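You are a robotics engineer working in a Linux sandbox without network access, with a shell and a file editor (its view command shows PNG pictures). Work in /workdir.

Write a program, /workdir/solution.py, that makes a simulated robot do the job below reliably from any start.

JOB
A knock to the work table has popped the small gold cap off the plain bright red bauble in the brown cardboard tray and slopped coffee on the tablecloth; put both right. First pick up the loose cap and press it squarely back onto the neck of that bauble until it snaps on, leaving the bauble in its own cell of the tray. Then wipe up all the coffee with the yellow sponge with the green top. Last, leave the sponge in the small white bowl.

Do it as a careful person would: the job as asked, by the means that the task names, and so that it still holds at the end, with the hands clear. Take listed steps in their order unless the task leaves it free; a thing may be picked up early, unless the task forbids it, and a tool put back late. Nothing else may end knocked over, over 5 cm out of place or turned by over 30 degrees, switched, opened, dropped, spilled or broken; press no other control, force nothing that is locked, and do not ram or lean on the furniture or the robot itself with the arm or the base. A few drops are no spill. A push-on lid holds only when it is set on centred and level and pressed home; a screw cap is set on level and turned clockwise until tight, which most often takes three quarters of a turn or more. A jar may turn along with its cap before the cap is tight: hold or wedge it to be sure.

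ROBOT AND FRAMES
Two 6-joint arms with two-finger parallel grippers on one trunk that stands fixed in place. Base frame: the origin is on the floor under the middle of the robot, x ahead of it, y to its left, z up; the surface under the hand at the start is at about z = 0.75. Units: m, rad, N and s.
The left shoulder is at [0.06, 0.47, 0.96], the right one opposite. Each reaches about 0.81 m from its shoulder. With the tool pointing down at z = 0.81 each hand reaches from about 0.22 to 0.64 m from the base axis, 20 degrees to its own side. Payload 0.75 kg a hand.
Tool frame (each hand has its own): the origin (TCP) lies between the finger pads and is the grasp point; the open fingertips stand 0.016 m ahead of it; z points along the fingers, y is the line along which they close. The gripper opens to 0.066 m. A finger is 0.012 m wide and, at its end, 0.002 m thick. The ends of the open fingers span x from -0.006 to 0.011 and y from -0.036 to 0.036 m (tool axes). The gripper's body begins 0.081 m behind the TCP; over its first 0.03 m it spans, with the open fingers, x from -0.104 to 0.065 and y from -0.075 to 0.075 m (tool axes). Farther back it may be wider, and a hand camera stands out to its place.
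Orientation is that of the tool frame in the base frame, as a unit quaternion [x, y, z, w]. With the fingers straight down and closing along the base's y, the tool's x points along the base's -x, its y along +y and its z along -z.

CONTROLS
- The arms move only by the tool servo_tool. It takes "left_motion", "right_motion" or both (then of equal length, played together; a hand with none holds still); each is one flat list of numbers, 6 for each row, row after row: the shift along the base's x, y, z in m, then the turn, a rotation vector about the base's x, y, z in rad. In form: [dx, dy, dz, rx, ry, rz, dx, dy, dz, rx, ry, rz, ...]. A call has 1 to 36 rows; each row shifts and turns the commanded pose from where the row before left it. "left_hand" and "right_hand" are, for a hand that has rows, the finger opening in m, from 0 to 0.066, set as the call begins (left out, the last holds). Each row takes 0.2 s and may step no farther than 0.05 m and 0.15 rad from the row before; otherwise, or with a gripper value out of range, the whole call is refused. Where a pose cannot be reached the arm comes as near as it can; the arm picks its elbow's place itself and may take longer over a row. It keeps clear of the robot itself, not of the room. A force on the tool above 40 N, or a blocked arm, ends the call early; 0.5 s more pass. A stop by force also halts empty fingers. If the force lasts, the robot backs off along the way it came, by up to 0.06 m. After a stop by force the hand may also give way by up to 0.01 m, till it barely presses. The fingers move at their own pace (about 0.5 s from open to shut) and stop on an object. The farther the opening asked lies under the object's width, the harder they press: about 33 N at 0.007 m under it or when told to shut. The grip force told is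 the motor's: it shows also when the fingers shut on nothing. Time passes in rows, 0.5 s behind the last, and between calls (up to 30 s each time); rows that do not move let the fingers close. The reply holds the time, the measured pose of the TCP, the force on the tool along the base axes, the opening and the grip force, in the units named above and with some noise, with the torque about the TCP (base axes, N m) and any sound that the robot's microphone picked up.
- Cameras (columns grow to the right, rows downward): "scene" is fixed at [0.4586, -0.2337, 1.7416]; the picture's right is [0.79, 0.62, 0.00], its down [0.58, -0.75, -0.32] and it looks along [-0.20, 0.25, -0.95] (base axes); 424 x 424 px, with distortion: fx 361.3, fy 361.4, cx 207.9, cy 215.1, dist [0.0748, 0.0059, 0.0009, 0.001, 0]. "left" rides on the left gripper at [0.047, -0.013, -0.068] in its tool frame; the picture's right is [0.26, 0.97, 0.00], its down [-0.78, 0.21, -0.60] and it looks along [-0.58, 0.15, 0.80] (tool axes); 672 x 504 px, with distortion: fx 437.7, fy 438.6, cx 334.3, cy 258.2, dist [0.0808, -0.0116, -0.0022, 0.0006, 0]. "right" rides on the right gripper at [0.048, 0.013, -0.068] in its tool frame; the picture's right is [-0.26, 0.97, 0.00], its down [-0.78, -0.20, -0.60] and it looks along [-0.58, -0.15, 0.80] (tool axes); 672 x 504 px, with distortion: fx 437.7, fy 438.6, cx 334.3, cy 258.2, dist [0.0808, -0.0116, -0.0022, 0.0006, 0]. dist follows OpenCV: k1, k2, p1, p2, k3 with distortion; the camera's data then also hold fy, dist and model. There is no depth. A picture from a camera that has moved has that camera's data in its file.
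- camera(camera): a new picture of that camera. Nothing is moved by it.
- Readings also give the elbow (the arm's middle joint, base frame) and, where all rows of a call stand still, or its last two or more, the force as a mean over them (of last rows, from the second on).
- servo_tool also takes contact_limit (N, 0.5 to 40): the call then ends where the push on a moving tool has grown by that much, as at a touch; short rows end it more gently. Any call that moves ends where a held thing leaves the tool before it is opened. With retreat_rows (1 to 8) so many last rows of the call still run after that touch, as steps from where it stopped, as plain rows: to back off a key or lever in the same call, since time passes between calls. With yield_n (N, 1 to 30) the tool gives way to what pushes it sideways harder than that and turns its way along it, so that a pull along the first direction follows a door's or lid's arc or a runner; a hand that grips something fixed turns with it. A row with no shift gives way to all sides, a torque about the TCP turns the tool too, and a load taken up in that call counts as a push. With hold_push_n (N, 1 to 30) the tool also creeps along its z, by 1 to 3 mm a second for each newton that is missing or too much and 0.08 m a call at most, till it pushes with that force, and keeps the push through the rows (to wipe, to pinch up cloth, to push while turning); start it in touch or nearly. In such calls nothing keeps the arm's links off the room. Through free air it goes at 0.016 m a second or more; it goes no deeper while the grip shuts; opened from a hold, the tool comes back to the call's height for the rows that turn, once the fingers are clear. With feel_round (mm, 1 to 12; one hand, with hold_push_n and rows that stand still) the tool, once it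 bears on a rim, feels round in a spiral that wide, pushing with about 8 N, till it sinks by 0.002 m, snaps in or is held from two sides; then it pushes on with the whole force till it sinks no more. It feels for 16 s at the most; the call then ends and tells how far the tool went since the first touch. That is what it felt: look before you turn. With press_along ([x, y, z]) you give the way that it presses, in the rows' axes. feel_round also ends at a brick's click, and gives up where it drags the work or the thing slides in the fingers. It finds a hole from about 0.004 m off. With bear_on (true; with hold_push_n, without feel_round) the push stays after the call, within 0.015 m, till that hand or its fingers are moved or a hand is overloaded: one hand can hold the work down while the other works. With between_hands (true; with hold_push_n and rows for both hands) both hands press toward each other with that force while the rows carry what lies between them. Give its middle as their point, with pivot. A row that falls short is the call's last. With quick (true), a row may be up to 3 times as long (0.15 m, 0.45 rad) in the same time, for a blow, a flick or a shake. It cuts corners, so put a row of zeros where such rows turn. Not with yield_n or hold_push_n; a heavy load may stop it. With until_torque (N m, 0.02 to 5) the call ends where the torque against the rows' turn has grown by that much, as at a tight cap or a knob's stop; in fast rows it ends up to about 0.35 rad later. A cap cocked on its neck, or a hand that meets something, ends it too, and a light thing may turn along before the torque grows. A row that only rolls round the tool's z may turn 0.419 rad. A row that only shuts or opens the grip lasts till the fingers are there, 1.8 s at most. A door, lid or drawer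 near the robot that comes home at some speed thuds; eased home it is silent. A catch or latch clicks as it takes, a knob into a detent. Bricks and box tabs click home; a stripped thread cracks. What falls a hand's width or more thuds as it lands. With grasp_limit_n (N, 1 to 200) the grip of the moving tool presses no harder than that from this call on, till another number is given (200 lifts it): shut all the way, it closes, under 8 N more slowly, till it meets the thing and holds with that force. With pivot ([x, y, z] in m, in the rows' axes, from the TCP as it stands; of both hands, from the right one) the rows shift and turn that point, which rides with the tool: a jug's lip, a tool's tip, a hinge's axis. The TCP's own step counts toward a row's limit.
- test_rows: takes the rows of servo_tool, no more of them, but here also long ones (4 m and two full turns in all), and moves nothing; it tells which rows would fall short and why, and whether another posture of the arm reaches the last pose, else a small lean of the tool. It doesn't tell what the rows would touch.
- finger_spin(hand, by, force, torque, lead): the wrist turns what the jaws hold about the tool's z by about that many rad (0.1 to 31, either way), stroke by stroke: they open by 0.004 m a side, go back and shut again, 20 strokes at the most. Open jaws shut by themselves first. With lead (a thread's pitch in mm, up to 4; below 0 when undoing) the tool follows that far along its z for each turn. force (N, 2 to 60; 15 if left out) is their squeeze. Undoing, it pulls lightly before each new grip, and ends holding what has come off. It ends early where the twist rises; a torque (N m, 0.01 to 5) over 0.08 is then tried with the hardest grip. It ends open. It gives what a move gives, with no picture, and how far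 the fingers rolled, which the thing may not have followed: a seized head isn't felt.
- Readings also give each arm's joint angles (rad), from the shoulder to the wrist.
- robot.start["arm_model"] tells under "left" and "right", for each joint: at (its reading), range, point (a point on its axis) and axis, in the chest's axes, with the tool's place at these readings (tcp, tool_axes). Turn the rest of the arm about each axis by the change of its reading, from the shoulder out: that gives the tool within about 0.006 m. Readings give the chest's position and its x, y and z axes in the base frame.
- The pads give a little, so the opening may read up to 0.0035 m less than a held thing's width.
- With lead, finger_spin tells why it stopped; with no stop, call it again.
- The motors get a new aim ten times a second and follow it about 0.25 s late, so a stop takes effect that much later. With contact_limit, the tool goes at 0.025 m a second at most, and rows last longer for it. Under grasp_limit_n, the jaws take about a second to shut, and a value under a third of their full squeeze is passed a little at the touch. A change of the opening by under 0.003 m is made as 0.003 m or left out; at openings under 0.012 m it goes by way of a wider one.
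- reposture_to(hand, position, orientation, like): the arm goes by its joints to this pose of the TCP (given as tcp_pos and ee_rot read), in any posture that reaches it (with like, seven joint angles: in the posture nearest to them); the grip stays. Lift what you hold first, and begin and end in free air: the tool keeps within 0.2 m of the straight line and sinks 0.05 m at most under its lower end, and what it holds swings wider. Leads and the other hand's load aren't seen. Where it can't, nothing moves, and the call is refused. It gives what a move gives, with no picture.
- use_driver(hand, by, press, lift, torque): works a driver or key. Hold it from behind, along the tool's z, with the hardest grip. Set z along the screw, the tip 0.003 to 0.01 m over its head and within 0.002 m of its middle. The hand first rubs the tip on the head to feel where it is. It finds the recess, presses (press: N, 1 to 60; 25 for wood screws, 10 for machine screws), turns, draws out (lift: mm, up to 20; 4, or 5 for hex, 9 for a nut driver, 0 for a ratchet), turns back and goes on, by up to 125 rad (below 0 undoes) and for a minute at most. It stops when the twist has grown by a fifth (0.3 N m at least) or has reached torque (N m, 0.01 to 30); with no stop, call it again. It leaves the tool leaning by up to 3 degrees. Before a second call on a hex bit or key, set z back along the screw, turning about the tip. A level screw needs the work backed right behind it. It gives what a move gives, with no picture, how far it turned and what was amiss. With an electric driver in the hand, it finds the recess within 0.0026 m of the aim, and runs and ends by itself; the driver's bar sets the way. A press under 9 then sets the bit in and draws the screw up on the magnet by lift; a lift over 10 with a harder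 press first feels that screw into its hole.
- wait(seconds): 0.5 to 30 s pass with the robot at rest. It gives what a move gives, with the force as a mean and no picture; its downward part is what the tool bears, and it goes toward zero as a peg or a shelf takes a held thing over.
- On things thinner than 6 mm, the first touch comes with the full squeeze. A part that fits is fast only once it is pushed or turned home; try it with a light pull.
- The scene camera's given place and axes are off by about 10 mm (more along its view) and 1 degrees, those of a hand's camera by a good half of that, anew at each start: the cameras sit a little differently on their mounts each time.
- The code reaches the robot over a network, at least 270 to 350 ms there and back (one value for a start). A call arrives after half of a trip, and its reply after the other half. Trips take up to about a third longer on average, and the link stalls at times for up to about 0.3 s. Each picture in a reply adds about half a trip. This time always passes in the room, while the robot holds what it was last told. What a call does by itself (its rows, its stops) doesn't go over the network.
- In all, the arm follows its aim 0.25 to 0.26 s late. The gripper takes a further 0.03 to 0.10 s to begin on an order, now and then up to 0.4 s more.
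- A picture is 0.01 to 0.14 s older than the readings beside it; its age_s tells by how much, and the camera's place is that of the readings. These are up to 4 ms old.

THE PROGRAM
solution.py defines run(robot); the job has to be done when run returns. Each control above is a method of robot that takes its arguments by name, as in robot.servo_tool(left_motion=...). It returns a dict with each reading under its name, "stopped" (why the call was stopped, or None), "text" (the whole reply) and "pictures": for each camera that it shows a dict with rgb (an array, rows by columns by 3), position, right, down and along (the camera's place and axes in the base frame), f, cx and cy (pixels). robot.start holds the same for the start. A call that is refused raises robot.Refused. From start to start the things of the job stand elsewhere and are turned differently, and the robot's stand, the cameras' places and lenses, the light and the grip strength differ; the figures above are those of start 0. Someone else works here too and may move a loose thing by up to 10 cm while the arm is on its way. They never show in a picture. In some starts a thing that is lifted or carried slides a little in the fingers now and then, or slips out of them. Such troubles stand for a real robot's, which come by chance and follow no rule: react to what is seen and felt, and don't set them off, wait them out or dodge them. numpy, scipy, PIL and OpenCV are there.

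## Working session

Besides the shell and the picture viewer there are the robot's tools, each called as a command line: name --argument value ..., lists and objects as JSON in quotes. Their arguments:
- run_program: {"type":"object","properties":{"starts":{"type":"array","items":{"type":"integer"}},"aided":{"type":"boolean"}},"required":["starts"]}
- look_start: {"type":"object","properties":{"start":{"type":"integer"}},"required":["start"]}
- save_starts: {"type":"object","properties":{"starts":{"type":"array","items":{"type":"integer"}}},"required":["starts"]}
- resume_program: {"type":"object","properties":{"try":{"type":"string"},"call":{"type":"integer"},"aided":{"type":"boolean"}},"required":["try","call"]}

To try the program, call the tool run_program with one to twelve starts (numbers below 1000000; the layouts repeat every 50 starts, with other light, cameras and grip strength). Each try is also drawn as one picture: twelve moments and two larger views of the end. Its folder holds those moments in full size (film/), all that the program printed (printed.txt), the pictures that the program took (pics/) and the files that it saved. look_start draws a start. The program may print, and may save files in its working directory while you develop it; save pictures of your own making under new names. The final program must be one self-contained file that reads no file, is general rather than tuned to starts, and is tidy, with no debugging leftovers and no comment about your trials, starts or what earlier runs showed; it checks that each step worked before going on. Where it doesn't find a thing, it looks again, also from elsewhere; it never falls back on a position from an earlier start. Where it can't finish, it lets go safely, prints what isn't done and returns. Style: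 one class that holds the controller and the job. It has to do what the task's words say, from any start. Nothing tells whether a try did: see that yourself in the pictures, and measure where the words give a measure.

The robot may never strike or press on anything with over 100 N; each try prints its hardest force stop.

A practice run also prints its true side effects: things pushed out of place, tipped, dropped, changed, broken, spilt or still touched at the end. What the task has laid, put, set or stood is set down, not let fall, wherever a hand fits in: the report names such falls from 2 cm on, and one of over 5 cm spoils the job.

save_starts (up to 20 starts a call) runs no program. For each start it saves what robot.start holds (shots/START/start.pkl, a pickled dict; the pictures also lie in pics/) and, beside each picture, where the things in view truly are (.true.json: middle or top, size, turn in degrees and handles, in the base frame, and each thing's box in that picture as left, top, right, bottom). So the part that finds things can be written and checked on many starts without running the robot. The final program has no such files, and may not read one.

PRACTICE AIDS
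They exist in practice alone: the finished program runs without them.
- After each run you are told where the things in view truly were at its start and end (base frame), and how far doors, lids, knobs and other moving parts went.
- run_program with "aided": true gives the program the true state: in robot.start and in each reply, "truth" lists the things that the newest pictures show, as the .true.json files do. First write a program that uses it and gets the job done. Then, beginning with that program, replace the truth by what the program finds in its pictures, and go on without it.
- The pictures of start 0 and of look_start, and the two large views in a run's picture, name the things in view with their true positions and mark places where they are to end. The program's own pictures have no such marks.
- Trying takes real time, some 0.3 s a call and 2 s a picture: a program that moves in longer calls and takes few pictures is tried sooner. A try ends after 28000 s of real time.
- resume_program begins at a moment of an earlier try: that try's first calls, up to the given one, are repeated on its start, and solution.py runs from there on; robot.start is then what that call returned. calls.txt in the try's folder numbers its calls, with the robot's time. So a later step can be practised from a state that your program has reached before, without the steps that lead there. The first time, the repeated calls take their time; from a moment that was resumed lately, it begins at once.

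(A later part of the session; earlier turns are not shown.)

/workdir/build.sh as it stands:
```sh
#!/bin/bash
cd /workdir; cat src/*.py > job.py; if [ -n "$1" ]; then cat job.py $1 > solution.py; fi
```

```bash
cd /workdir; cat src/20_calib.py src/25_plan.py src/38_seek.py
```

```text
    # --------------------------------------------------------- calibration

    def finger_edges(self, opening, count=16):
        """Points on the fingers' outlines in the tool frame, and the way that each edge runs."""
        points, ways = [], []
        for side in (-1, 1):
            for (start, end), sense in zip(FINGER_EDGES, (-1, 1, 1)):
                edge = (np.linspace(start, end, count) + [0, opening / 2, 0]) * [1, side, 1]
                points.append(edge)
                ways.append(np.tile(self.unit(edge[-1] - edge[0]) * sense * side, (count, 1)))
        return np.vstack(points), np.vstack(ways)

    def fit_mount(self, views, axes, eye):
        """The place of a hand camera in its tool frame, from the dark fingers in its pictures."""
        greys = [gaussian_filter(view.rgb.mean(2), 0.7) for view in views]
        edges = [self.finger_edges(view.opening) for view in views]

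        def camera(error):
            return SimpleNamespace(lens=views[0].lens, dist=views[0].dist,
                                   axes=self.turn(error[:3]) @ axes, eye=eye + error[3:])

        def outline(error, points, ways):
            spots = self.pixels(camera(error), points)
            along = self.unit(self.pixels(camera(error), points + 1e-4 * ways) - spots)
            return spots, along[:, ::-1] * [-1, 1]

        error = np.zeros(6)
        for step, span, gap in ((0.0015, 13, 5.0), (0.0005, 4, 2.5)):
            shifts = error[3:] + step * (np.indices((2 * span + 1,) * 3).reshape(3, -1).T - span)
            score = -np.sum((shifts / 0.006) ** 2, axis=1) * 0.002
            for grey, (points, ways) in zip(greys, edges):
                shade = gaussian_filter(np.log(np.clip(grey, 45, 110)), gap / 2)
                normals = outline(error, points[::3], ways[::3])[1]
                spots = self.pixels(camera(np.zeros(6)), points[::3] - shifts[:, None])
                rise = self.sample(shade, spots + gap * normals) - self.sample(shade, spots - gap * normals)
                score += rise.mean(1) / len(views)
            error[3:] = shifts[score.argmax()]
        for reach in (5, 3, 2):
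            found = []
            for grey, (points, ways) in zip(greys, edges):
                spots, normals = outline(error, points, ways)
                spots, steep = self.seek_edges(grey, spots, normals, reach)
                keep = steep > 8
                found.append((points[keep], spots[keep], normals[keep]))
            points, spots, normals = (np.vstack(part) for part in zip(*found))

            def misfit(guess):
                off = np.sum((self.pixels(camera(guess), points) - spots) * normals, axis=1)
                return np.r_[off, guess[:3] * 40, guess[3:] * 20]

            error = least_squares(misfit, error, loss="soft_l1", f_scale=0.3, x_scale=0.005).x
        share = np.sum(np.abs(misfit(error)[:-6]) < 0.7) / sum(len(edge[0]) for edge in edges)
        return camera(error).axes, camera(error).eye, share

    def learn_mount(self, hand, view):
        """Refine the camera's place on its hand with one more picture of the empty fingers."""
        arm = self.arms[hand]
        if len(arm.mount_views) < 3 and not arm.laden:
            arm.mount_views.append(view)
            axes, eye, share = self.fit_mount(arm.mount_views, *arm.given_mount)
            if share > 0.3:
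                arm.mount = (axes, eye)
            else:
                arm.mount_views.pop()
            self.relocate(view, hand)

    def learn_lean(self, hand, view):
        """Correct the tool's read orientation by the upright and level edges in a picture."""
        vertical = self.find_vertical(view)
        if vertical and vertical.doubt < 0.015:
            self.arms[hand].fix = self.swing(vertical.up, UP) @ self.arms[hand].fix
            self.relocate(view, hand)

    def finger_mask(self, view, margin=4):
        """The pixels that the hand's own fingers may hide."""
        mask = np.zeros(view.rgb.shape[:2], np.uint8)
        corners = []
        for (start, end) in (FINGER_EDGES[0], FINGER_EDGES[2]):
            start, end = np.array(start), np.array(end)
            corners += [start + (end - start) * (z - start[2]) / (end[2] - start[2]) for z in (TIP[2], -0.045)]
        corners += [corners[0] * [1, 0, 1], corners[1] * [1, 0.2, 1], corners[3] + [0, 0.03, 0]]
        corners = np.array(corners)
        corners = np.linspace(corners[:, None], corners[None], 12).reshape(-1, 3)
        for side in (-1, 1):
            points = (corners + [0, view.opening / 2, 0]) * [1, side, 1]
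            spots = self.pixels(view, view.tcp + points @ view.tool.T)
            cv2.fillConvexPoly(mask, cv2.convexHull(np.round(spots).astype(np.int32)), 1)
        return cv2.dilate(mask, np.ones((2 * margin + 1,) * 2, np.uint8)) > 0

    def find_vertical(self, view):
        """The true upward direction in the view's frame, from the edges of box-shaped things."""
        grey = cv2.undistort(cv2.cvtColor(view.rgb, cv2.COLOR_RGB2GRAY), view.lens, view.dist)
        clear = cv2.undistort(np.uint8(~self.finger_mask(view)), view.lens, view.dist)
        clear = cv2.erode(clear, np.ones((9, 9), np.uint8), borderValue=0) * 1.0
        grey = (255 * np.sqrt(cv2.GaussianBlur(grey, (0, 0), 0.6) / 255.0)).astype(np.uint8)
        lines = cv2.createLineSegmentDetector().detect(grey)[0]
        if lines is None:
            return None
        ends = lines.reshape(-1, 2, 2).astype(float)
        length = np.linalg.norm(ends[:, 1] - ends[:, 0], axis=1)
        keep = (length > 22) & (self.sample(clear, ends.mean(1)) == 1)
        ends, length = ends[keep], length[keep]
        if len(ends) < 8:
            return None
        rays = np.concatenate([(ends - view.lens[:2, 2]) / np.diag(view.lens)[:2], np.ones((len(ends), 2, 1))], 2)
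        normals = self.unit(np.cross(rays[:, 0], rays[:, 1])) @ view.axes.T
        middles = self.unit(rays.mean(1)) @ view.axes.T
        noise = np.hypot(0.003, 0.3 / length)

        def misfits(frames):
            lever = np.sqrt(np.maximum(1 - (middles @ frames) ** 2, 0.02))
            return np.min(np.abs(normals @ frames) / lever, axis=-1)

        tilts = np.radians(np.indices((17, 17)).reshape(2, -1).T - 8.0)
        tilts = self.turn(np.c_[tilts, np.zeros(len(tilts))])
        best = []
        for yaw in np.radians(np.arange(90.0)):
            frames = tilts @ self.turn(UP * yaw)
            score = np.exp(-0.5 * (misfits(frames) / np.hypot(noise, 0.008)) ** 2) @ length
            best.append((score.max(), frames[score.argmax()]))
        frame = max(best, key=lambda item: item[0])[1]
        fit = least_squares(lambda turn: misfits(self.turn(turn) @ frame) / noise, np.zeros(3),
                            loss="arctan", f_scale=1.5, x_scale=0.01)
        frame = self.turn(fit.x) @ frame
        agree = misfits(frame) < 2 * noise
        family = np.argmin(np.abs(normals @ frame), axis=1)
        slopes = (np.cross(frame.T[family], normals) / noise[:, None])[agree]
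        doubt = np.sqrt(np.trace(np.linalg.inv(slopes.T @ slopes + np.eye(3))[:2, :2]))
        return SimpleNamespace(up=frame[:, 2], doubt=doubt)

    # -------------------------------------------------- finders, from above

    def plan(self, view, height, step=0.002, middle=(0.42, 0.0), reach=(0.30, 0.62)):
        """A picture redrawn on a level plane, in the base's x and y."""
        xs, ys = (np.arange(centre - half, centre + half, step) for centre, half in zip(middle, reach))
        points = np.stack(np.broadcast_arrays(xs[:, None], ys[None], height), -1)
        spots = self.pixels(view, points)
        seen = self.in_picture(view, spots, 2) & ((points - view.eye) @ view.axes[:, 2] > 0.02)
        if hasattr(view, "tcp"):
            seen &= self.sample(self.finger_mask(view) * 1.0, spots) == 0
        blur = max(0.3, 0.4 * step * view.lens[0, 0] / abs(view.eye[2] - height))
        red, green, blue = (self.sample(channel, spots) for channel in self.colours(view, blur))
        high, low = np.max([red, green, blue], 0), np.min([red, green, blue], 0)
        pale = seen & (high > 0.4) & (low > 0.8 * high)
        _, labels, stats, _ = cv2.connectedComponentsWithStats(np.uint8(pale), connectivity=4)
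        cloth = pale & (stats[labels, 4] * step ** 2 > 0.004)
        return SimpleNamespace(points=points, step=step, seen=seen, red=red, green=green, blue=blue, high=high,
                               cloth=cloth)

    @staticmethod
    def widened(plan, mask, margin):
        return cv2.distanceTransform(np.uint8(~mask), cv2.DIST_L2, 5) * plan.step <= margin

    def patches(self, plan, mask, least, gap=0.0):
        """The connected parts of a mask with their holes filled, measured in metres."""
        kernel = cv2.getStructuringElement(cv2.MORPH_ELLIPSE, (1 + 2 * round(gap / plan.step / 2),) * 2)
        joined = cv2.morphologyEx(np.uint8(mask & plan.seen), cv2.MORPH_CLOSE, kernel)
        count, labels, stats, _ = cv2.connectedComponentsWithStats(np.uint8(binary_fill_holes(joined)))
        found = []
        for label in np.flatnonzero(stats[1:, 4] * plan.step ** 2 >= least) + 1:
            inside = labels == label
            points = plan.points[inside]
            corners = cv2.boxPoints(cv2.minAreaRect(np.float32(points[:, :2]))).astype(float)
            short, long = sorted(np.diff(corners[:3], axis=0), key=np.linalg.norm)
            found.append(SimpleNamespace(
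                inside=inside, points=points, area=len(points) * plan.step ** 2,
                centre=np.r_[corners.mean(0), points[0, 2]], way=self.unit(np.r_[long, 0]),
                length=np.linalg.norm(long) + plan.step, width=np.linalg.norm(short) + plan.step))
        return found

    def around(self, plan, patch, near, far):
        return self.widened(plan, patch.inside, far) & ~self.widened(plan, patch.inside, near) & plan.seen

    @staticmethod
    def share(mask, region):
        return np.sum(mask & region) / max(region.sum(), 1)

    def spot_bauble(self, view):
        """Crimson patches of a bauble's size that lie in brown cardboard, the best first."""
        plan = self.plan(view, BALL_Z)
        red, green, blue = plan.red, plan.green, plan.blue
        crimson = (red > 0.12) & (green < 0.5 * red) & (green - blue < 0.1 * red)
        brown = (red < 0.75) & (green > 0.55 * red) & (blue < 0.85 * red)
        found = []
        for patch in self.patches(plan, crimson, 0.0009, 0.008):
            if 0.04 < patch.length < 0.072 and patch.width > 0.6 * patch.length:
                patch.score = self.share(brown, self.around(plan, patch, 0.004, 0.012))
                found.append(patch)
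        return sorted((patch for patch in found if patch.score > 0.3), key=lambda patch: -patch.score * patch.area)

    def spot_cap(self, view):
        """Small gold patches that lie on the bare cloth, the nearest to the bauble first."""
        plan = self.plan(view, TABLE_Z + 0.005, 0.0015)
        yellow = (plan.red + plan.green) / 2 - plan.blue
        gold = (yellow > 0.2 * plan.red + 0.03) & (plan.green > 0.62 * plan.red)
        found = []
        for patch in self.patches(plan, gold, 0.00007, 0.003):
            if 0.010 < patch.length < 0.029 and all(self.share(plan.cloth, self.around(plan, patch, *band)) > 0.5
                                                    for band in ((0.005, 0.012), (0.022, 0.034))):
                patch.score = np.percentile((yellow - (plan.red - plan.green))[patch.inside], 75)
                found.append(patch)
        return sorted((patch for patch in found if patch.score > 0.1),
                      key=lambda patch: np.linalg.norm(patch.centre - self.ball))

    @staticmethod
    def green(plan):
        return plan.seen & (plan.green > 0.08) & (plan.green > 1.35 * plan.red) & (plan.green > 1.15 * plan.blue)

    def spot_sponge(self, view):
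        """Green patches of the size of the sponge's top, the best first."""
        plan = self.plan(view, TABLE_Z + SPONGE[2])
        found = self.patches(plan, self.green(plan), 0.003, 0.004)
        for patch in found:
            patch.score = -np.hypot(patch.length - SPONGE[0], patch.width - SPONGE[1])
        return sorted((patch for patch in found if patch.score > -0.02), key=lambda patch: -patch.score)

    def spot_coffee(self, view):
        """Brown patches that lie on the bare cloth, the most coffee-like first."""
        plan = self.plan(view, TABLE_Z)
        red, green, blue = plan.red, plan.green, plan.blue
        brown = (red > 0.2) & (blue < 0.72 * red) & (green > 0.5 * red) & (green < 0.88 * red)
        found = []
        for patch in self.patches(plan, brown, 0.0008, 0.004):
            if patch.length < 0.16 and self.share(plan.cloth, self.around(plan, patch, 0.005, 0.015)) > 0.6:
                patch.score = np.percentile((1 - blue / np.maximum(red, 0.01))[patch.inside], 75)
                found.append(patch)
        return sorted((patch for patch in found if patch.score > 0.45), key=lambda patch: -patch.score)

    def spot_stains(self, view, spill):
        """What is left of a spill: places near it that are browner than the cloth around."""
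        plan = self.plan(view, TABLE_Z, 0.002, spill.mean(0)[:2], (0.12, 0.12))
        distance = cKDTree(spill).query(plan.points)[0]
        tint = gaussian_filter(1 - plan.blue / np.maximum(plan.red, 0.05), 0.8)
        tint -= np.median(tint[plan.cloth]) if plan.cloth.any() else 0
        found = self.patches(plan, (tint > 0.035) & (plan.high > 0.25) & (distance < 0.014), 0.00002)
        for patch in found:
            patch.score = tint[patch.inside].max()
        return found

    def spot_bowl(self, view):
        """White discs of the bowl's size that brighten toward their rim all the way round, the best first."""
        plan = self.plan(view, TABLE_Z + BOWL_HEIGHT, 0.0015)
        white = plan.seen & (plan.high > 0.3) & (np.minimum(plan.green, plan.blue) > 0.8 * plan.high)
        shade = np.float32(np.where(white, plan.green, np.nan))

        def shifted(spoke):
            return cv2.warpAffine(shade, np.c_[np.eye(2), -spoke[1::-1] / plan.step], shade.shape[::-1],
                                  borderValue=np.nan)

        spokes = self.ring(np.zeros(3), UP, 1.0, 40)
        score = np.zeros(shade.shape)
        for spoke in spokes:
            rise = shifted((BOWL_RADIUS - 0.0012) * spoke) - shifted((BOWL_RADIUS - 0.006) * spoke)
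            score += np.nan_to_num(np.clip(rise / 0.05, -1, 1) + 0 * shifted(0.6 * BOWL_RADIUS * spoke)) / len(spokes)
        found = self.patches(plan, score > 0.45, 0.0)
        for patch in found:
            weight = (score[patch.inside] - 0.45) ** 2
            patch.centre, patch.score = weight @ patch.points / weight.sum(), score[patch.inside].max()
        return sorted((patch for patch in found if patch.score > 0.6), key=lambda patch: -patch.score)

    # ------------------------------------------------------------ searching

    def clearance(self, plan, free):
        """How far each place on a plan is from all that is not free."""
        return cv2.distanceTransform(np.uint8(np.pad(free, 1)), cv2.DIST_L2, 5)[1:-1, 1:-1] * plan.step

    def survey(self):
        """A picture from the scene camera with both arms out of its way; it also renews the map of the table."""
        for hand in self.arms:
            self.stand_aside(hand)
        view = self.look("scene")
        if not any(arm.laden for arm in self.arms.values()):
            self.table = self.plan(view, TABLE_Z)
            for bowl in self.spot_bowl(view)[:1]:
                self.table.cloth &= np.linalg.norm((self.table.points - bowl.centre)[..., :2], axis=-1) > BOWL_RADIUS
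        return view

    def bare_spot(self, near, room):
        """The nearest place on the cloth with that much room around it."""
        clear = self.clearance(self.table, self.table.cloth)
        places = self.table.points[clear >= min(room, clear.max())]
        return places[np.linalg.norm(places - near, axis=1).argmin()]

    def stand_aside(self, hand):
        """Take a hand to its own side; a laden one stays low above bare cloth."""
        side = np.sign(self.arms[hand].points[1, 1])
        place, axes = np.array([0.25, 0.5 * side, 1.03]), DOWNWARD
        if self.arms[hand].laden:
            place = np.r_[self.bare_spot([0.25, 0.5 * side, TABLE_Z], 0.08)[:2], TRAVEL_Z]
        if np.linalg.norm(self.pose(hand)[0] - place) > 0.03:
            self.travel(hand, place, axes)

    def look_down_at(self, hand, place, height=0.15):
        """A picture from above, with the place in the gap between the fingers."""
        outward = self.unit(self.outreach(hand, place)) if hand == "right" else AHEAD
        tip = np.r_[place[:2], TABLE_Z + height] - (0.01 + 0.1 * height) * outward
        self.travel(hand, self.within(hand, tip, 0.56), self.facing(outward))
        view = self.look(hand)
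        self.learn_mount(hand, view)
        return view

    def facing(self, way):
        """The tool's axes with the fingers down and the camera looking along a level way."""
        return self.turn(np.arctan2(way[1], way[0]) * UP) @ DOWNWARD

    def guesses(self, hand, spot):
        """Where a thing seems to be: by the scene camera, twice, and then by the hand's own from several places."""
        for _ in range(2):
            yield from spot(self.survey())[:2]
        for y in np.sign(self.arms[hand].points[1, 1]) * np.array([0.0, 0.15, 0.3, 0.45]):
            for x in (0.28, 0.42):
                yield from spot(self.look_down_at(hand, np.array([x, y]), 0.22))[:1]

    def locate(self, hand, spot, name, guess=None, height=0.15):
        """Bring a hand above a thing; gives the picture from there and the thing's patch in it."""
        known = [] if guess is None else [guess]
        for place in chain(known, (patch.centre for patch in self.guesses(hand, spot))):
            for _ in range(3):
                view = self.look_down_at(hand, place, height)
                near = [patch for patch in spot(view) if np.linalg.norm((patch.centre - place)[:2]) < 0.15]
                if not near:
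                    break
                if np.linalg.norm((near[0].centre - place)[:2]) < 0.03:
                    return view, near[0]
                place = near[0].centre
        raise RuntimeError(f"the {name} was not found")

    def pinpoint(self, hand, spot, name, guess=None):
        """Find a thing from two heights; what it seems to shift between them is the tool's hidden lean."""
        for _ in range(3):
            looks = [self.locate(hand, spot, name, guess, 0.28)]
            guess = looks[0][1].centre
            looks.append(self.locate(hand, spot, name, guess, guess[2] - TABLE_Z + 0.07))
            guess = looks[1][1].centre

            def places(lean):
                turn = self.turn([*lean, 0])
                eyes = [view.tcp + turn @ (view.eye - view.tcp) for view, _ in looks]
                rays = [turn @ (patch.centre - view.eye) for view, patch in looks]
                return [eye + ray * (guess[2] - eye[2]) / ray[2] for eye, ray in zip(eyes, rays)]

            lean = least_squares(lambda lean: np.subtract(*places(lean))[:2], np.zeros(2), x_scale=0.01).x
            fix = self.turn([*lean, 0]) @ self.arms[hand].fix
            if fix[2, 2] > np.cos(0.13):
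                self.arms[hand].fix = fix
                self.relocate(looks[1][0], hand)
                guess = places(lean)[1]
                break
        return guess
```

```bash
cd /workdir; cat src/40_cap.py src/50_sponge.py src/34_sponge_fit.py
```

```text
    # -------------------------------------------------------------- the cap

    def cap_bauble(self):
        baubles = self.spot_bauble(self.survey())
        self.ball = baubles[0].centre if baubles else self.locate("left", self.spot_bauble, "red bauble")[1].centre
        axis = None
        for _ in range(16):
            if axis is None:
                self.snapped = False
                held = self.take_cap("left")
                if held is None or not self.set_cap_on(held):
                    continue
            elif axis[2] < np.cos(0.3):
                self.set_upright(axis)
            else:
                self.press_from_above(axis)
            axis = self.cap_on_neck()
            if axis is not None and self.snapped and axis[2] >= np.cos(0.3):
                return
        raise RuntimeError("the cap did not snap on")

    def take_cap(self, hand):
        """Pick the cap off the cloth; gives the middle of its foot in the tool frame, from the fingertips."""
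        self.grip(hand, OPEN)
        view, patch = self.locate(hand, self.spot_cap, "cap", self.cap)
        self.cap = None
        self.learn_lean(hand, view)
        foot = self.cap_on_cloth(view, patch.centre * [1, 1, 0] + TABLE_Z * UP, 0.03)
        if foot is None:
            return None
        self.move(hand, foot + 0.04 * UP, DOWNWARD, **{hand + "_hand": 0.04})
        view = self.look(hand)
        self.learn_mount(hand, view)
        foot = self.cap_on_cloth(view, foot, 0.015)
        if foot is None:
            return None
        self.move(hand, foot + 0.025 * UP, DOWNWARD)
        self.move(hand, foot + 0.008 * UP, DOWNWARD)
        self.dip(hand, NOWHERE, foot[2] - 0.006, rest=False)
        foot[2] = self.pose(hand)[0][2]
        self.dip(hand, NOWHERE, foot[2] + 0.006)
        self.move(hand, foot + 0.010 * UP, DOWNWARD)
        foot = self.cap_on_cloth(self.look(hand), foot, 0.008)
        if foot is None:
            return None
        self.settle(hand, foot + 0.002 * UP, DOWNWARD, 0.001, 6)
        self.grip(hand, 0, 200)
        if not self.has_cap(hand):
            self.grip(hand, 0.04)
            return None
        self.arms[hand].laden = True
        tip, axes = self.pose(hand)
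        return axes.T @ (foot + 0.001 * UP - tip) * [1, 0, 1]

    def cap_on_cloth(self, view, foot, leeway):
        sight = self.find_cap(view, foot + 0.004 * UP, leeway)
        return None if sight is None else view.eye + sight * (foot[2] + 0.004 - view.eye[2]) / sight[2] - 0.004 * UP

    def has_cap(self, hand):
        return 0.012 < self.opening(hand) < 0.0175

    def see_ball(self, held=None):
        """Look at the bauble from where the hand is and note its middle; None if it doesn't show."""
        view = self.look("left")
        view.hidden = self.finger_mask(view) | (held is not None and self.cap_mask(view, held))
        ball = self.find_ball(view, self.ball, 0, view.hidden) or self.find_ball(view, self.ball, 0.015, view.hidden)
        if ball is None:
            return None
        self.ball = ball.centre
        return view

    def come_over_ball(self, held):
        view, patch = self.locate("left", self.spot_bauble, "red bauble", self.ball)
        self.ball = patch.centre
        self.move("left", self.ball + 0.09 * UP, DOWNWARD)
        view = self.look("left")
        hidden = self.finger_mask(view) | (held is not None and self.cap_mask(view, held))
        self.learn_lean("left", view)
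        ball = self.find_ball(view, self.ball, 0.02, hidden)
        if ball:
            self.ball = ball.centre

    def set_cap_on(self, held):
        """Try the cap on the neck with light touches till it sinks, press it, and let go.

        A cap that has cocked in the fingers is put back on the cloth, to be picked up level; that gives False.
        """
        hand, axis, axes, lost, first, deep = "left", UP, DOWNWARD, True, None, 0.0025
        for _ in range(12):
            if lost and self.has_cap(hand):
                self.come_over_ball(held)
            lost = True
            if not self.has_cap(hand):
                self.let_go(hand, 0.03)
                return True
            self.move(hand, self.ball + NECK_RISE * axis + [0.006, 0, 0.040] - axes @ held, axes)
            view = self.see_ball(held)
            neck = view and self.find_neck(view, self.ball, view.hidden)
            if not neck:
                continue
            first = first or view
            if not self.sits_as_before(view, first):
                break
            axis, axes = neck.axis, self.swing(UP, UP + neck.axis) @ DOWNWARD
            self.move(hand, self.ball + NECK_RISE * axis + [0.001, -0.0007, 0.005] - axes @ held, axes)
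            view = self.see_ball(held)
            seen = view and self.find_held(view, held, AHEAD)
            if seen is None:
                continue
            held, mouth, lost = seen, self.ball + NECK_RISE * axis + next(self.aims), False
            depth = self.touch_neck(held, mouth, axes, deep)
            if depth > deep:
                for force in (6, 10, 13):
                    if self.snapped or self.sunk(held, mouth) > deep + 0.003 or not self.press(hand, force * UP):
                        break
                self.press(hand, NOWHERE)
                self.let_go(hand, 0.03)
                return True
            deep = min(deep, max(depth + 0.0023, 0.001))
            self.dip(hand, held, mouth[2] + 0.005)
        self.put_cap_down(hand, held, self.ball - 0.1 * AHEAD)
        return False

    def touch_neck(self, held, mouth, axes, deep):
        """Lower the cap with a few newtons, and once more where it is nearly deep; gives how far it sank."""
        self.line_up(held, mouth, axes)
        lever = self.point("left", held)[1][2, 1]
        reach = np.clip(6.0 * lever ** 2 / STIFFNESS[1], 0.004, 0.006)
        self.dip("left", held, mouth[2] - reach, rest=False)
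        if -0.0012 < self.sunk(held, mouth) - deep < 0.0002:
            self.dip("left", held, mouth[2] - reach - 0.002, rest=False)
        return self.sunk(held, mouth)

    def put_cap_down(self, hand, held, near):
        place = self.bare_spot(near, 0.05)
        self.travel(hand, place + 0.02 * UP)
        self.move(hand, place + 0.006 * UP - DOWNWARD @ held, DOWNWARD)
        self.dip(hand, held, TABLE_Z - 0.003, rest=False)
        self.let_go(hand, 0.035)
        self.move(hand, place + 0.04 * UP)
        self.cap = place

    def sunk(self, held, mouth):
        return mouth[2] - self.point("left", held)[0][2]

    def line_up(self, held, mouth, axes):
        """Nudge the base joint and the wrist till a dip of the shoulder would land the cap on the mouth."""
        for _ in range(8):
            angles = self.joints("left")
            foot, jacobian = self.point("left", held)
            slant = jacobian[:, 1] / jacobian[2, 1]
            landing = (jacobian - np.outer(slant, jacobian[2]))[:2, [0, 4]]
            change = np.zeros(6)
            change[[0, 4]] = np.linalg.solve(landing, (mouth - foot + slant * (foot - mouth)[2])[:2])
            size = np.abs(change) * np.linalg.norm(jacobian, axis=0)
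            if size.max() > 0.003 or not 0.0015 < (foot - mouth)[2] < 0.008:
                self.move("left", mouth + 0.004 * slant - axes @ held, axes)
            elif size.max() > 0.0003:
                change[size <= 0.0003] = 0
                self.steer("left", [angles + change / 2, angles + change])
            else:
                break

    def along(self, axis):
        """The tool's axes for fingers that point down a leaning axis, as far as there is room."""
        lean = self.turn_of(self.swing(UP, axis))
        return self.turn(self.unit(lean) * min(np.linalg.norm(lean), 0.38)) @ DOWNWARD

    def cap_on_neck(self):
        """The way from the bauble's middle to the cap on it; None if the neck is bare."""
        axis, axes = None, DOWNWARD
        for height in (0.07, 0.075, 0.09):
            self.travel("left", self.ball - height * axes[:, 2], axes)
            view = self.see_ball()
            crown = view and self.find_crown(view, self.ball, view.hidden)
            if crown:
                axis, before, axes = crown.axis, axes, self.along(crown.axis)
                if axes[:, 2] @ before[:, 2] > np.cos(0.12):
                    break
        return axis

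    def press_from_above(self, axis):
        """Straddle the cap's loop, so that the fingertips bear on its shoulders, and push it home."""
        hand, axes = "left", self.along(axis)
        top = self.ball + (NECK_RISE - 0.0035 + CAP_HEIGHT) * axis
        for _ in range(4):
            self.move(hand, top + 0.015 * axis, axes, left_hand=0.024)
            self.line_up(NOWHERE, top + 0.0005 * AHEAD, axes)
            for _ in range(3):
                if self.sunk(NOWHERE, top) < -0.002:
                    self.dip(hand, NOWHERE, top[2] + 0.0012, learn=True)
            if self.grip(hand, 0.009) < 0.012:
                self.dip(hand, NOWHERE, top[2] - 0.002, rest=False)
                through_foot = self.unit(top - self.ball + BALL_RADIUS * UP)
                for force in (8, 13, 17, 21, 25):
                    strayed = np.linalg.norm(self.pose(hand)[0] - top) > 0.005
                    if self.snapped or strayed or not self.press(hand, force * through_foot):
                        break
                self.press(hand, NOWHERE)
                self.dip(hand, NOWHERE, self.pose(hand)[0][2] + 0.002)
                self.grip(hand, 0.024)
                return
            top += max(0.0007 - self.sunk(NOWHERE, top), 0) * axis
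            self.grip(hand, 0.024)

    def set_upright(self, axis):
        """Take a leaning bauble by its cap and turn it about its middle."""
        hand, axes = "left", self.along(axis)
        hold = self.ball + NECK_RISE * axis
        self.move(hand, hold - 0.02 * axes[:, 2], axes, left_hand=0.026)
        self.settle(hand, hold, axes, 0.0015)
        self.grip(hand, 0, 15)
        if self.has_cap(hand):
            tip, axes = self.pose(hand)
            turns = self.turn(np.outer(np.linspace(0.1, 1, 10), self.turn_of(self.swing(axis, UP))))
            self.follow(hand, [(self.ball + turn @ (tip - self.ball) - 0.001 * UP, turn @ axes) for turn in turns])
        self.grip(hand, 0.026)

    # ----------------------------------------------- the coffee and the sponge

    def clean_up(self):
        hand = "right"
        scene = self.survey()
        bowl = self.pinpoint(hand, self.spot_bowl, "bowl")
        coffee = self.locate(hand, self.spot_coffee, "coffee", height=0.11)[1]
        shift = self.scene_shift(self.spot_coffee(scene), coffee.centre)
        bowl_shift = self.scene_shift(self.spot_bowl(self.survey()), bowl)
        wet = coffee.points
        for _ in range(4):
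            if not (self.arms[hand].laden and self.has_sponge(hand)):
                self.take_sponge(hand)
            self.wipe(hand, wet, coffee.points, shift)
            stains = self.spot_stains(self.survey(), coffee.points - shift)
            if not stains:
                break
            wet = np.vstack([stain.points for stain in stains]) + shift
        self.bowl = bowl
        self.put_sponge(hand, bowl)

    def scene_shift(self, patches, place):
        """How far a place that a hand has found lies from where the scene camera shows it."""
        shifts = [place - patch.centre for patch in patches if np.linalg.norm(place - patch.centre) < 0.07]
        return shifts[0] if shifts else NOWHERE

    def take_sponge(self, hand):
        """Grip the sponge across its width, low down, so that its underside stays flat."""
        guess = None
        for _ in range(6):
            self.let_go(hand)
            sponge = self.locate(hand, self.spot_sponge, "sponge", guess)[1]
            guess = sponge.centre
            for rise in (0.04, 0.012):
                axes = self.facing(sponge.way * np.sign(sponge.way @ self.outreach(hand, sponge.centre)))
                self.settle(hand, sponge.centre + rise * UP, axes, 0.003, 3)
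                sponge = self.find_sponge(self.look(hand), sponge)
                if sponge is None:
                    break
            if sponge is not None and self.straddle(hand, sponge):
                self.grip(hand, SQUEEZE, 200)
                self.grip(hand, SQUEEZE)
                self.arms[hand].laden = True
                self.move(hand, sponge.centre + 0.02 * UP, step=0.012)
                if self.has_sponge(hand):
                    return
                self.move(hand, np.r_[sponge.centre[:2], TABLE_Z + SPONGE_HOLD + 0.003], step=0.012)
        raise RuntimeError("the sponge could not be picked up")

    def straddle(self, hand, sponge):
        """Ease the open fingers down the sponge's sides; whether its top then hides both fingertips."""
        axes = self.facing(sponge.way * np.sign(sponge.way @ -self.pose(hand)[1][:, 0]))
        for _ in range(6):
            self.move(hand, sponge.centre + 0.005 * UP, axes)
            if abs((self.pose(hand)[0] - sponge.centre) @ axes[:, 1]) < 0.0005:
                break
        for height in (sponge.centre[2] - 0.002, sponge.centre[2] - 0.010):
            self.move(hand, np.r_[sponge.centre[:2], height], axes, 0.003)
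        self.settle(hand, np.r_[sponge.centre[:2], TABLE_Z + SPONGE_HOLD], axes, 0.002, 2, step=0.005)
        return min(self.green_share(self.look(hand), [(x, y, TIP[2] - 0.002) for x in (0.0, 0.0035, 0.007)
                                                      for y in side * np.array([0.0335, 0.0345])])
                   for side in (-1, 1)) > 0.5

    def green_share(self, view, points):
        """What share of some points in the tool frame shows the sponge's green."""
        spots = self.pixels(view, view.tcp + np.array(points) @ view.tool.T)
        red, green, blue = (self.sample(gaussian_filter(channel * 1.0, 2), spots) for channel in view.rgb.T.swapaxes(1, 2))
        return np.mean((green > 1.2 * red + 2) & (green > 1.05 * blue))

    def has_sponge(self, hand):
        """Whether the sponge's top fills the view on both sides of the fingers, as it does when held flat."""
        view, top = self.look(hand), TIP[2] + SPONGE_HOLD - SPONGE[2]
        return min(self.green_share(view, [(TIP[0] + end * x, y, top) for x in (0.012, 0.02, 0.028)
                                           for y in (-0.010, 0.0, 0.010)]) for end in (-1, 1)) > 0.7

    def strokes(self, hand, wet, spill, shift):
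        """The way to face and the places to pass, so that the sponge covers what is wet and touches nothing."""
        table = self.table
        places = table.points + shift
        puddle = np.zeros_like(table.cloth)
        puddle[tuple(np.round((spill - places[0, 0])[:, :2] / table.step).astype(int).T)] = True
        free = np.uint8(~self.widened(table, ~(table.cloth | self.widened(table, puddle, 0.010)), 0.007))
        within_reach = np.linalg.norm(self.outreach(hand, places), axis=-1) < REACH
        middle, plans = wet.mean(0), []
        for angle in np.radians([0, 15, -15, 30, -30, 45, -45, 60, -60, 75, -75, 90]):
            frame = self.turn(angle * UP) @ self.facing(self.outreach(hand, middle)) @ DOWNWARD
            cells = (np.indices((61, 61, 1)).transpose(1, 2, 3, 0)[:, :, 0] - [30, 30, 0]) * table.step
            footprint = np.uint8(np.all(np.abs(cells @ frame) <= np.array(SPONGE) / 2, axis=-1))
            allowed = places[(cv2.erode(free, footprint) > 0) & within_reach]
            if len(allowed):
                low, high = (wet @ frame).min(0), (wet @ frame).max(0)
                lanes = sorted((min(low[0] + 0.028, high[0]), max(high[0] - 0.028, low[0])))
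                sweep = np.linspace(low[1] + 0.004, high[1] - 0.004, 7) + np.linspace(-0.008, 0.008, 7)
                wanted = np.array([(lane, across, TABLE_Z) for lane, sense in zip(lanes, (1, -1))
                                   for across in sweep[::sense]]) @ frame.T
                misses, nearest = cKDTree(allowed).query(wanted)
                plans.append((np.mean(misses) + 0.003 * abs(angle), frame[:, 0], allowed[nearest]))
        if not plans:
            raise RuntimeError("there is no room to wipe")
        return min(plans, key=lambda plan: plan[0])[1:]

    def wipe(self, hand, wet, spill, shift):
        """Rub round over the wet places, twice one way and twice the other."""
        way, places = self.strokes(hand, wet, spill, shift)
        axes, places = self.facing(way), places + (SPONGE_HOLD - 0.004) * UP
        self.travel(hand, places[0] + 0.03 * UP, axes)
        self.move(hand, places[0] + 0.012 * UP, axes)
        for lap in (places, places, places[::-1], places[::-1]):
            stops = [self.pose(hand)[0], *lap, lap[0]]
            way = [place for start, goal in zip(stops, stops[1:])
                   for place in np.linspace(start, goal, 2 + int(np.linalg.norm(goal - start) / 0.009))[1:]]
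            if not self.follow(hand, [(place, axes) for place in way], learn=False, rest=False):
                break
        self.move(hand, self.pose(hand)[0] + 0.04 * UP, step=0.012)

    def put_sponge(self, hand, bowl, tilt=0.65, along=0.016, height=0.045):
        """Slide the sponge into the bowl with its near end down, for it is too long to go in level."""
        outward = self.unit(self.outreach(hand, bowl))
        axes = self.facing(outward) @ self.turn([0, -tilt, 0])
        seat = np.r_[bowl[:2], TABLE_Z + height] + along * outward
        self.travel(hand, seat + 0.06 * UP, axes)
        self.settle(hand, seat + 0.04 * UP, axes, 0.002, 3)
        self.move(hand, seat, axes, 0.006, learn=False)
        self.let_go(hand)
        self.move(hand, self.pose(hand)[0] - 0.04 * axes[:, 2] + 0.01 * UP, axes, 0.008)

    def find_sponge(self, view, guess):
        """The middle and the long way of the sponge's top, fitted to as much of its outline as shows."""
        plan = self.plan(view, guess.centre[2], 0.001, guess.centre[:2], (0.08, 0.08))
        green = self.green(plan)
        rim = green & self.widened(plan, plan.seen & ~green, 0.0012) & ~self.widened(plan, ~plan.seen, 0.003)
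        points = plan.points[rim]

        def misfit(place):
            local = np.abs((points - [*place[:2], 0]) @ self.turn(place[2] * UP))[:, :2]
            beyond = local - place[3] * np.array(SPONGE[:2]) / 2 + 0.008
            gap = np.linalg.norm(np.maximum(beyond, 0), axis=1) + np.minimum(beyond.max(1), 0) - 0.008
            return np.r_[gap, 0.1 * (place[3] - 1)] / 0.001

        if len(points) < 60:
            return None
        start = [*guess.centre[:2], np.arctan2(guess.way[1], guess.way[0]), 1.0]
        fit = least_squares(misfit, start, loss="soft_l1", x_scale=[0.001, 0.001, 0.03, 0.03])
        if np.mean(np.abs(fit.fun) < 2) < 0.6:
            return None
        return SimpleNamespace(centre=np.r_[fit.x[:2], guess.centre[2]], way=self.turn(fit.x[2] * UP)[:, 0],
                               score=fit.x[3])
```

```bash
cd /workdir; cat src/30_close.py src/32_held.py; cat devbase.py devsp.py devrun.py devres.py lg.sh vw.py
```

```text
    # ------------------------------------------------------ close-up finders

    @staticmethod
    def colours(view, blur=0.7):
        """Red, green and blue with the white cloth as 1, 1, 1."""
        rgb = gaussian_filter(view.rgb.astype(np.float32), (blur, blur, 0))
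        pale = rgb[::4, ::4].reshape(-1, 3)
        pale = pale[pale.min(1) > 0.7 * pale.max(1)]
        grey = pale.mean(1)
        pale = pale[grey >= np.percentile(grey, 70)]
        return np.moveaxis(rgb / np.maximum(np.median(pale, axis=0), 1), 2, 0)

    def ball_outline(self, view, centre, count=96):
        way = centre - view.eye
        sine = BALL_RADIUS / np.linalg.norm(way)
        return self.pixels(view, self.ring(centre - way * sine ** 2, way, BALL_RADIUS * np.sqrt(1 - sine ** 2), count))

    def find_ball(self, view, guess, leeway, hidden):
        """The middle of the red bauble: roughly from its red, then from its pale outline."""
        red, green, blue = self.colours(view, 0.8)
        redness = (red - green) / (red + green + 0.06)
        centre = guess
        if leeway:
            blobs = self.blobs((redness > 0.25) & (blue > 0.6 * green) & ~hidden, 400, 7)
            ways = [self.unit(self.rays(view, blob[::7]).mean(0)) for blob in blobs]
            centres = [view.eye + np.linalg.norm(guess - view.eye) * way for way in ways]
            centre = next((place for place in centres if np.linalg.norm(place - guess) < leeway + 0.02), None)
            if centre is None:
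                return None
        free = 1.0 - cv2.dilate(hidden.astype(np.uint8), np.ones((7, 7), np.uint8))

        def visible(spots):
            return (self.sample(free, spots) == 1) & self.in_picture(view, spots, 4)

        def fit(spots, start):
            rays = self.rays(view, spots)
            return least_squares(
                lambda point: (np.linalg.norm(np.cross(rays, point - view.eye), axis=1) - BALL_RADIUS) / 0.00015,
                start, loss="cauchy", x_scale=0.001)

        shade = -np.log((red + green) / 2 + 0.08)
        tint = gaussian_filter(np.clip(redness, 0.1, 0.35), 1.5)
        for step, count, gap in ((3.0, 60, 3.5), (1.0, 120, 1.5))[0 if leeway else 1:]:
            outline = self.ball_outline(view, centre, count)
            normals = self.outward(outline)
            shifts = step * (np.indices((19, 19, 11)).reshape(3, -1).T - [9, 9, 5])
            spots = outline + normals * (shifts[:, :2] @ normals.T + shifts[:, 2:])[..., None]
            rise = self.sample(shade, spots + gap * normals) - self.sample(shade, spots - gap * normals)
            inner = spots - 0.12 * (outline - outline.mean(0))
            fading = self.sample(tint, inner) - self.sample(tint, spots + gap * normals)
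            spots = spots[((np.clip(rise, -0.1, 0.25) + 0.6 * fading) * visible(spots)).sum(1).argmax()]
            centre = fit(spots, centre).x
        for reach in (2.0, 1.5):
            outline = self.ball_outline(view, centre, 180)
            spots, steep = self.seek_edges(shade, outline, self.outward(outline), reach)
            keep = visible(spots) & (steep > 0.025)
            if keep.sum() < 40:
                return None
            result = fit(spots[keep], centre)
            centre = result.x
        share = np.sum(np.abs(result.fun) < 2) / len(outline)
        return SimpleNamespace(centre=centre, share=share) if share > 0.25 else None

    def find_neck(self, view, ball, hidden):
        """The way that the open neck points from the bauble's middle.

        Its far rim shows dark against the bauble's pale sheen, its near rim red against the black bore.
        """
        red, green, blue = self.colours(view, 0.7)
        free = 1.0 - cv2.dilate(hidden.astype(np.uint8), np.ones((5, 5), np.uint8))
        toward = np.arctan2(*(view.eye - ball)[1::-1])
        arcs = []
        for image, radius, middle, span, floor in (((green + blue) / 2, NECK_RADIUS, toward + np.pi, 1.65, 0.05),
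                                                   (red, BORE_RADIUS, toward, 1.2, 0.15)):
            angle = middle + np.linspace(-span, span, 36)
            arcs.append((image, radius * np.c_[np.cos(angle), np.sin(angle), 0 * angle], floor))

        def rim(leans, spokes):
            turns = self.turn(np.cross(UP, np.c_[leans, np.zeros(len(leans))]))
            return self.pixels(view, ball + (spokes + NECK_RISE * UP) @ turns.transpose(0, 2, 1))

        leans = (np.indices((51, 51)).reshape(2, -1).T - 25) * 0.015
        score = np.zeros(len(leans))
        for image, spokes, floor in arcs:
            inner, outer = rim(leans, 0.88 * spokes), rim(leans, 1.12 * spokes)
            rise = np.log((self.sample(image, outer) + floor) / (self.sample(image, inner) + floor))
            score += np.sum(np.clip(rise, -0.3, 0.6) * self.sample(free, outer), axis=1)
        lean = leans[score.argmax()]
        for reach in (2.0, 1.5):
            found = []
            for image, spokes, floor in arcs:
                outline = rim([lean], spokes)[0]
                normals = self.unit(rim([lean], 1.1 * spokes)[0] - outline)
                spots, steep = self.seek_edges(image, outline, normals, reach)
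                keep = (steep > 0.15 * floor) & (self.sample(free, spots) == 1) & self.in_picture(view, spots, 2)
                found.append((spokes[keep], spots[keep], normals[keep]))
            if min(len(part[0]) for part in found) < 10:
                return None
            spokes, spots, normals = (np.vstack(part) for part in zip(*found))
            fit = least_squares(lambda x: np.sum((rim([x], spokes)[0] - spots) * normals, axis=1), lean,
                                loss="soft_l1", f_scale=0.3, x_scale=0.02)
            lean = fit.x
        share = np.sum(np.abs(fit.fun) < 0.7) / 72
        return SimpleNamespace(axis=self.turn(np.cross(UP, [*lean, 0])) @ UP, share=share) if share > 0.4 else None

    def find_crown(self, view, ball, hidden):
        """The way from the bauble's middle to a cap that sits on it: a gold disc with no gold around it."""
        red, green, blue = self.colours(view, 1.0)
        gold = np.clip((green - blue) / (red + 0.08), 0.05, 0.3) * (green > 0.55 * red) * ~hidden
        disc = np.vstack([self.ring(NOWHERE, UP, radius, 24) for radius in (0.003, 0.006, 0.0078, 0.0086)])
        rings = [disc, np.vstack([self.ring(NOWHERE, UP, radius, 36) for radius in (0.0100, 0.0108)])]
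        lean = np.zeros(2)
        for step in (0.04, 0.006):
            leans = lean + (np.indices((33, 33)).reshape(2, -1).T - 16) * step
            turns = self.turn(np.cross(UP, np.c_[leans, np.zeros(len(leans))]))
            inner, outer = (self.sample(gold, self.pixels(view, ball + (points + CROWN_RISE * UP) @ turns.swapaxes(1, 2)))
                            for points in rings)
            score = inner.mean(1) - outer.mean(1)
            lean = leans[score.argmax()]
        return SimpleNamespace(axis=turns[score.argmax()] @ UP) if score.max() > 0.12 else None

    def gold_blobs(self, view, least):
        red, green, blue = self.colours(view)
        gold = ((red + green) / 2 - blue > 0.27 * red + 0.03) & (green > 0.62 * red) & (green < 1.08 * red)
        return self.blobs(gold, least, 5)

    def blob_as_ball(self, view, blob, radius):
        """The middle of a roundish thing of a known radius, and how round it looks."""
        hull = cv2.convexHull(blob.astype(np.float32))[:, 0]
        rays = self.rays(view, hull)
        facing = self.swing(UP, rays.mean(0))
        flat = rays @ facing
        flat = (flat[:, :2] / flat[:, 2:] * 1000).astype(np.float32)
        moments = cv2.moments(flat)
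        area = max(moments["m00"], 1e-6)
        ray = self.unit(facing @ [moments["m10"] / area, moments["m01"] / area, 1000])
        sides = cv2.minAreaRect(flat)[1]
        return view.eye + ray * radius * 1000 / np.sqrt(area / np.pi), min(sides) / max(max(sides), 1e-6)

    def find_cap(self, view, guess, leeway):
        """The line of sight to the middle of the cap that is nearest to a guess, if one is near enough."""
        sights = []
        for blob in self.gold_blobs(view, 120):
            centre, roundness = self.blob_as_ball(view, blob, CAP_RADIUS)
            sight, distance = self.unit(centre - view.eye), np.linalg.norm(guess - view.eye)
            if roundness > 0.55 and 0.6 < np.linalg.norm(centre - view.eye) / distance < 1.3:
                sights.append((np.linalg.norm(np.cross(sight, guess - view.eye)), sight))
        miss, sight = min(sights, key=lambda item: item[0], default=(np.inf, None))
        return sight if miss < leeway else None

    def cap_mask(self, view, held):
        """The pixels that the cap in the fingers may hide."""
        foot = view.tcp + view.tool @ (TIP + held)
        points = np.vstack([self.ring(foot + rise * UP, UP, PETAL_RADIUS + 0.001) for rise in (-PETAL_DROP, 0.012)])
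        mask = np.zeros(view.rgb.shape[:2], np.uint8)
        cv2.fillConvexPoly(mask, cv2.convexHull(np.round(self.pixels(view, points)).astype(np.int32)), 1)
        return mask > 0

    def find_held(self, view, held, way):
        """The middle of the cap's foot in the tool frame, from its near edge against the red bauble.

        One picture can't tell a shift along the line of sight, so the cap is sought along one way.
        """
        red, green, _ = self.colours(view, 0.6)
        redness = np.clip((red - green) / (red + green + 0.04), 0.15, 0.5)
        free = 1.0 - self.finger_mask(view, 2)
        angle = np.linspace(-1.0, 1.0, 60)
        spokes = np.c_[np.cos(angle), np.sin(angle), np.zeros(len(angle))]

        def arc(shift, radius=PETAL_RADIUS):
            points = TIP + held + PETAL_DROP * UP + np.multiply.outer(shift, way)[..., None, :] + radius * spokes
            return self.pixels(view, view.tcp + points @ view.tool.T)

        shifts = np.arange(-0.008, 0.008, 0.0002)
        inner, outer = arc(shifts, PETAL_RADIUS - 0.0008), arc(shifts, PETAL_RADIUS + 0.0008)
        rise = (self.sample(redness, outer) - self.sample(redness, inner)) * self.sample(free, outer)
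        shift = shifts[rise.sum(1).argmax()]
        for _ in range(2):
            normals = self.unit(arc(shift, PETAL_RADIUS + 0.0005) - arc(shift))
            spots, steep = self.seek_edges(redness, arc(shift), normals, 4.5)
            keep = (steep > 0.05) & (self.sample(free, spots + 3 * normals) == 1)
            if keep.sum() < 20:
                return None
            shift = least_squares(lambda x: np.sum((arc(x[0]) - spots) * normals, axis=1)[keep], [shift],
                                  loss="soft_l1", f_scale=2.0, x_scale=0.001).x[0]
        return held + shift * np.asarray(way)

    def sits_as_before(self, view, first):
        """Whether the cap's top looks as it did in an earlier picture; its gleam changes as soon as it cocks."""
        column, row = np.round(self.pixels(first, first.tcp + first.tool @ (TIP - 0.008 * UP))).astype(int)
        crops = [gaussian_filter(np.float32(picture.rgb[row - half:row + half, column - half:column + half, 1]), 1.5)
                 for picture, half in ((view, 23), (first, 20))]
        return cv2.matchTemplate(*crops, cv2.TM_CCOEFF_NORMED).max() > 0.68


import pickle
np.set_printoptions(linewidth=200,suppress=True,precision=1)
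class Dev(Job):
    def __init__(s,robot):
        s.views=[]; s.file=open('log.txt','w')
        for h in ('left','right'):
            if h not in robot.start.setdefault('pictures',{}): robot.start['pictures'][h]=robot.camera(camera=h)['pictures'][h]
        super().__init__(robot)
    def say(s,*a): print('t%.0f'%s.now['time_s'],*a,file=s.file,flush=True)
    def sound(s):
        return ' '.join(l for l in s.now['text'].split('\n') if not l.startswith(('left','right','chest','time_s')))
    def send(s,hand,aims,**k):
        r=super().send(hand,aims,**k)
        s.say('   .',hand[0],s.pose(hand)[0]*1e3,'F',np.array(s.now[hand+'_force']),'w %.1f g %.0f'%(s.opening(hand)*1e3,s.now[hand+'_grip_force']),s.sound())
        if s.sound(): s.say('!!',s.sound()[:150])
        return r
    def look(s,c):
        r=s.robot.camera(camera=c); s.last_truth=r.get('truth'); v=s.placed(r['pictures'][c],c); v.truth=s.last_truth; s.views.append((c,s.now['time_s'],v))
        T=s.last_truth or []
        near=[(t['name'][:8],t['centre'],t.get('tilt')) for t in T if t['name']=='sponge' or 'baub' in t['name'] and np.linalg.norm(np.array(t['centre'])-s.ball)<.055]
        s.say('  look',len(s.views)-1,c,near[:3] if c!='scene' else ''); return v
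    def dump(s):
        for c,t,v in s.views: v.__dict__.pop('hidden',None)
        pickle.dump(s.views,open('views.pkl','wb'))
def brief(x):
    if isinstance(x,np.ndarray): return str(x*1e3) if x.size<4 else '.'
    if isinstance(x,(float,np.floating)): return '%.4g'%x
    if isinstance(x,(list,tuple)): return '('+' '.join(map(brief,x[:4]))+')'
    if isinstance(x,SimpleNamespace): return 'view' if hasattr(x,'rgb') else '{'+' '.join(k+'='+brief(v) for k,v in vars(x).items() if k in('centre','score','share','axis','way','doubt','length','width','up'))+'}'
    return getattr(x,'__name__',str(x))
def traced(name,before=False):
    f=getattr(Job,name)
    def g(s,*a,**k):
        if before: s.say('>',name,brief(a))
        r=f(s,*a,**k)
        if not before or r is not None: s.say(name,brief(r))
        return r
    g.__name__=name; setattr(Dev,name,g)
for n in 'spot_cap spot_bauble spot_sponge spot_coffee spot_bowl find_vertical find_neck find_held sits_as_before cap_on_neck cap_on_cloth straddle spot_stains pinpoint scene_shift has_sponge find_sponge'.split():
    if hasattr(Job,n): traced(n)
for n in 'take_cap set_upright put_cap_down set_cap_on press_from_above press locate take_sponge wipe put_sponge'.split():
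    if hasattr(Job,n): traced(n,True)
def _touch(s,held,mouth,axes,deep):
    r=Job.touch_neck(s,held,mouth,axes,deep); off=s.point('left',held)[0]-mouth
    s.say('TOUCH',r>deep,'off',off*1e3,'aim',(mouth-s.ball)*1e3,'held',held*1e3,'F',np.array(s.now['left_force'])); return r
Dev.touch_neck=_touch
def run(robot):
    J=Dev(robot); h='right'
    try:
        J.clean_up(); J.say('fix',J.turn_of(J.arms[h].fix)*1e3); J.look_down_at(h,J.bowl); J.survey()
    finally: J.dump()
def run(robot):
    J=Dev(robot)
    try: J.cap_bauble(); print('done')
    finally: J.dump()
def run(robot):
    J=Dev(robot)
    try:
        t=[x for x in robot.start['truth'] if x['name']=='plain bauble'][0]; J.ball=np.array(t['centre'])-[0,0,.002]
        J.grip('left',.04); J.come_over_ball(None); J.come_over_ball(None)
        for i in range(5):
            axis=J.cap_on_neck()
            if axis is None or J.snapped: break
            if axis[2]<np.cos(.2): J.set_upright(axis)
            else: J.press_from_above(axis)
    finally: J.dump()
#!/bin/bash
# lg.sh runprefix [pattern]
pat=${2:-'TOUCH|sits_as_before False|press \(|heard|cap_on_neck|put_cap|press_from|!!|find_neck None|find_held None'}
for d in runs/$1*; do echo "== $d"; grep -v '   \.' $d/log.txt | grep -E "$pat" | sed "s/('sponge'[^)]*)//; s/  */ /g" | cut -c1-150; done
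import sys,pickle,numpy as np,cv2
from mont import mont
# vw.py run cols WxH crop(x0,y0,x1,y1|-) idx...
V=pickle.load(open(sys.argv[1]+'/views.pkl','rb')); w,h=map(int,sys.argv[3].split('x'))
idx=[]
for a in sys.argv[5:]:
    if ':' in a: l,u=a.split(':'); idx+=list(range(int(l),min(int(u),len(V))))
    else: idx.append(int(a))
ims=[]
for i in idx or range(len(V)):
    c,t,v=V[i][:3]; im=v.rgb[...,::-1].copy()
    if sys.argv[4]!='-' and c!='scene': x0,y0,x1,y1=map(int,sys.argv[4].split(',')); im=im[y0:y1,x0:x1]
    k=min(w/im.shape[1],h/im.shape[0]); im=cv2.resize(im,None,fx=k,fy=k,interpolation=cv2.INTER_CUBIC if k>1 else cv2.INTER_AREA)
    cv2.putText(im,f'{i} t{t:.0f}',(4,16),0,.55,(0,255,255),2); ims.append(im)
mont(ims,'tmp/a.png',int(sys.argv[2]),(w,h)); print(len(V))
```

```bash
cd /workdir; cat devbase.py devsp.py > dev.py; ./build.sh dev.py; python -c "import ast;ast.parse(open('solution.py').read())"
```

```text
(no output)
```

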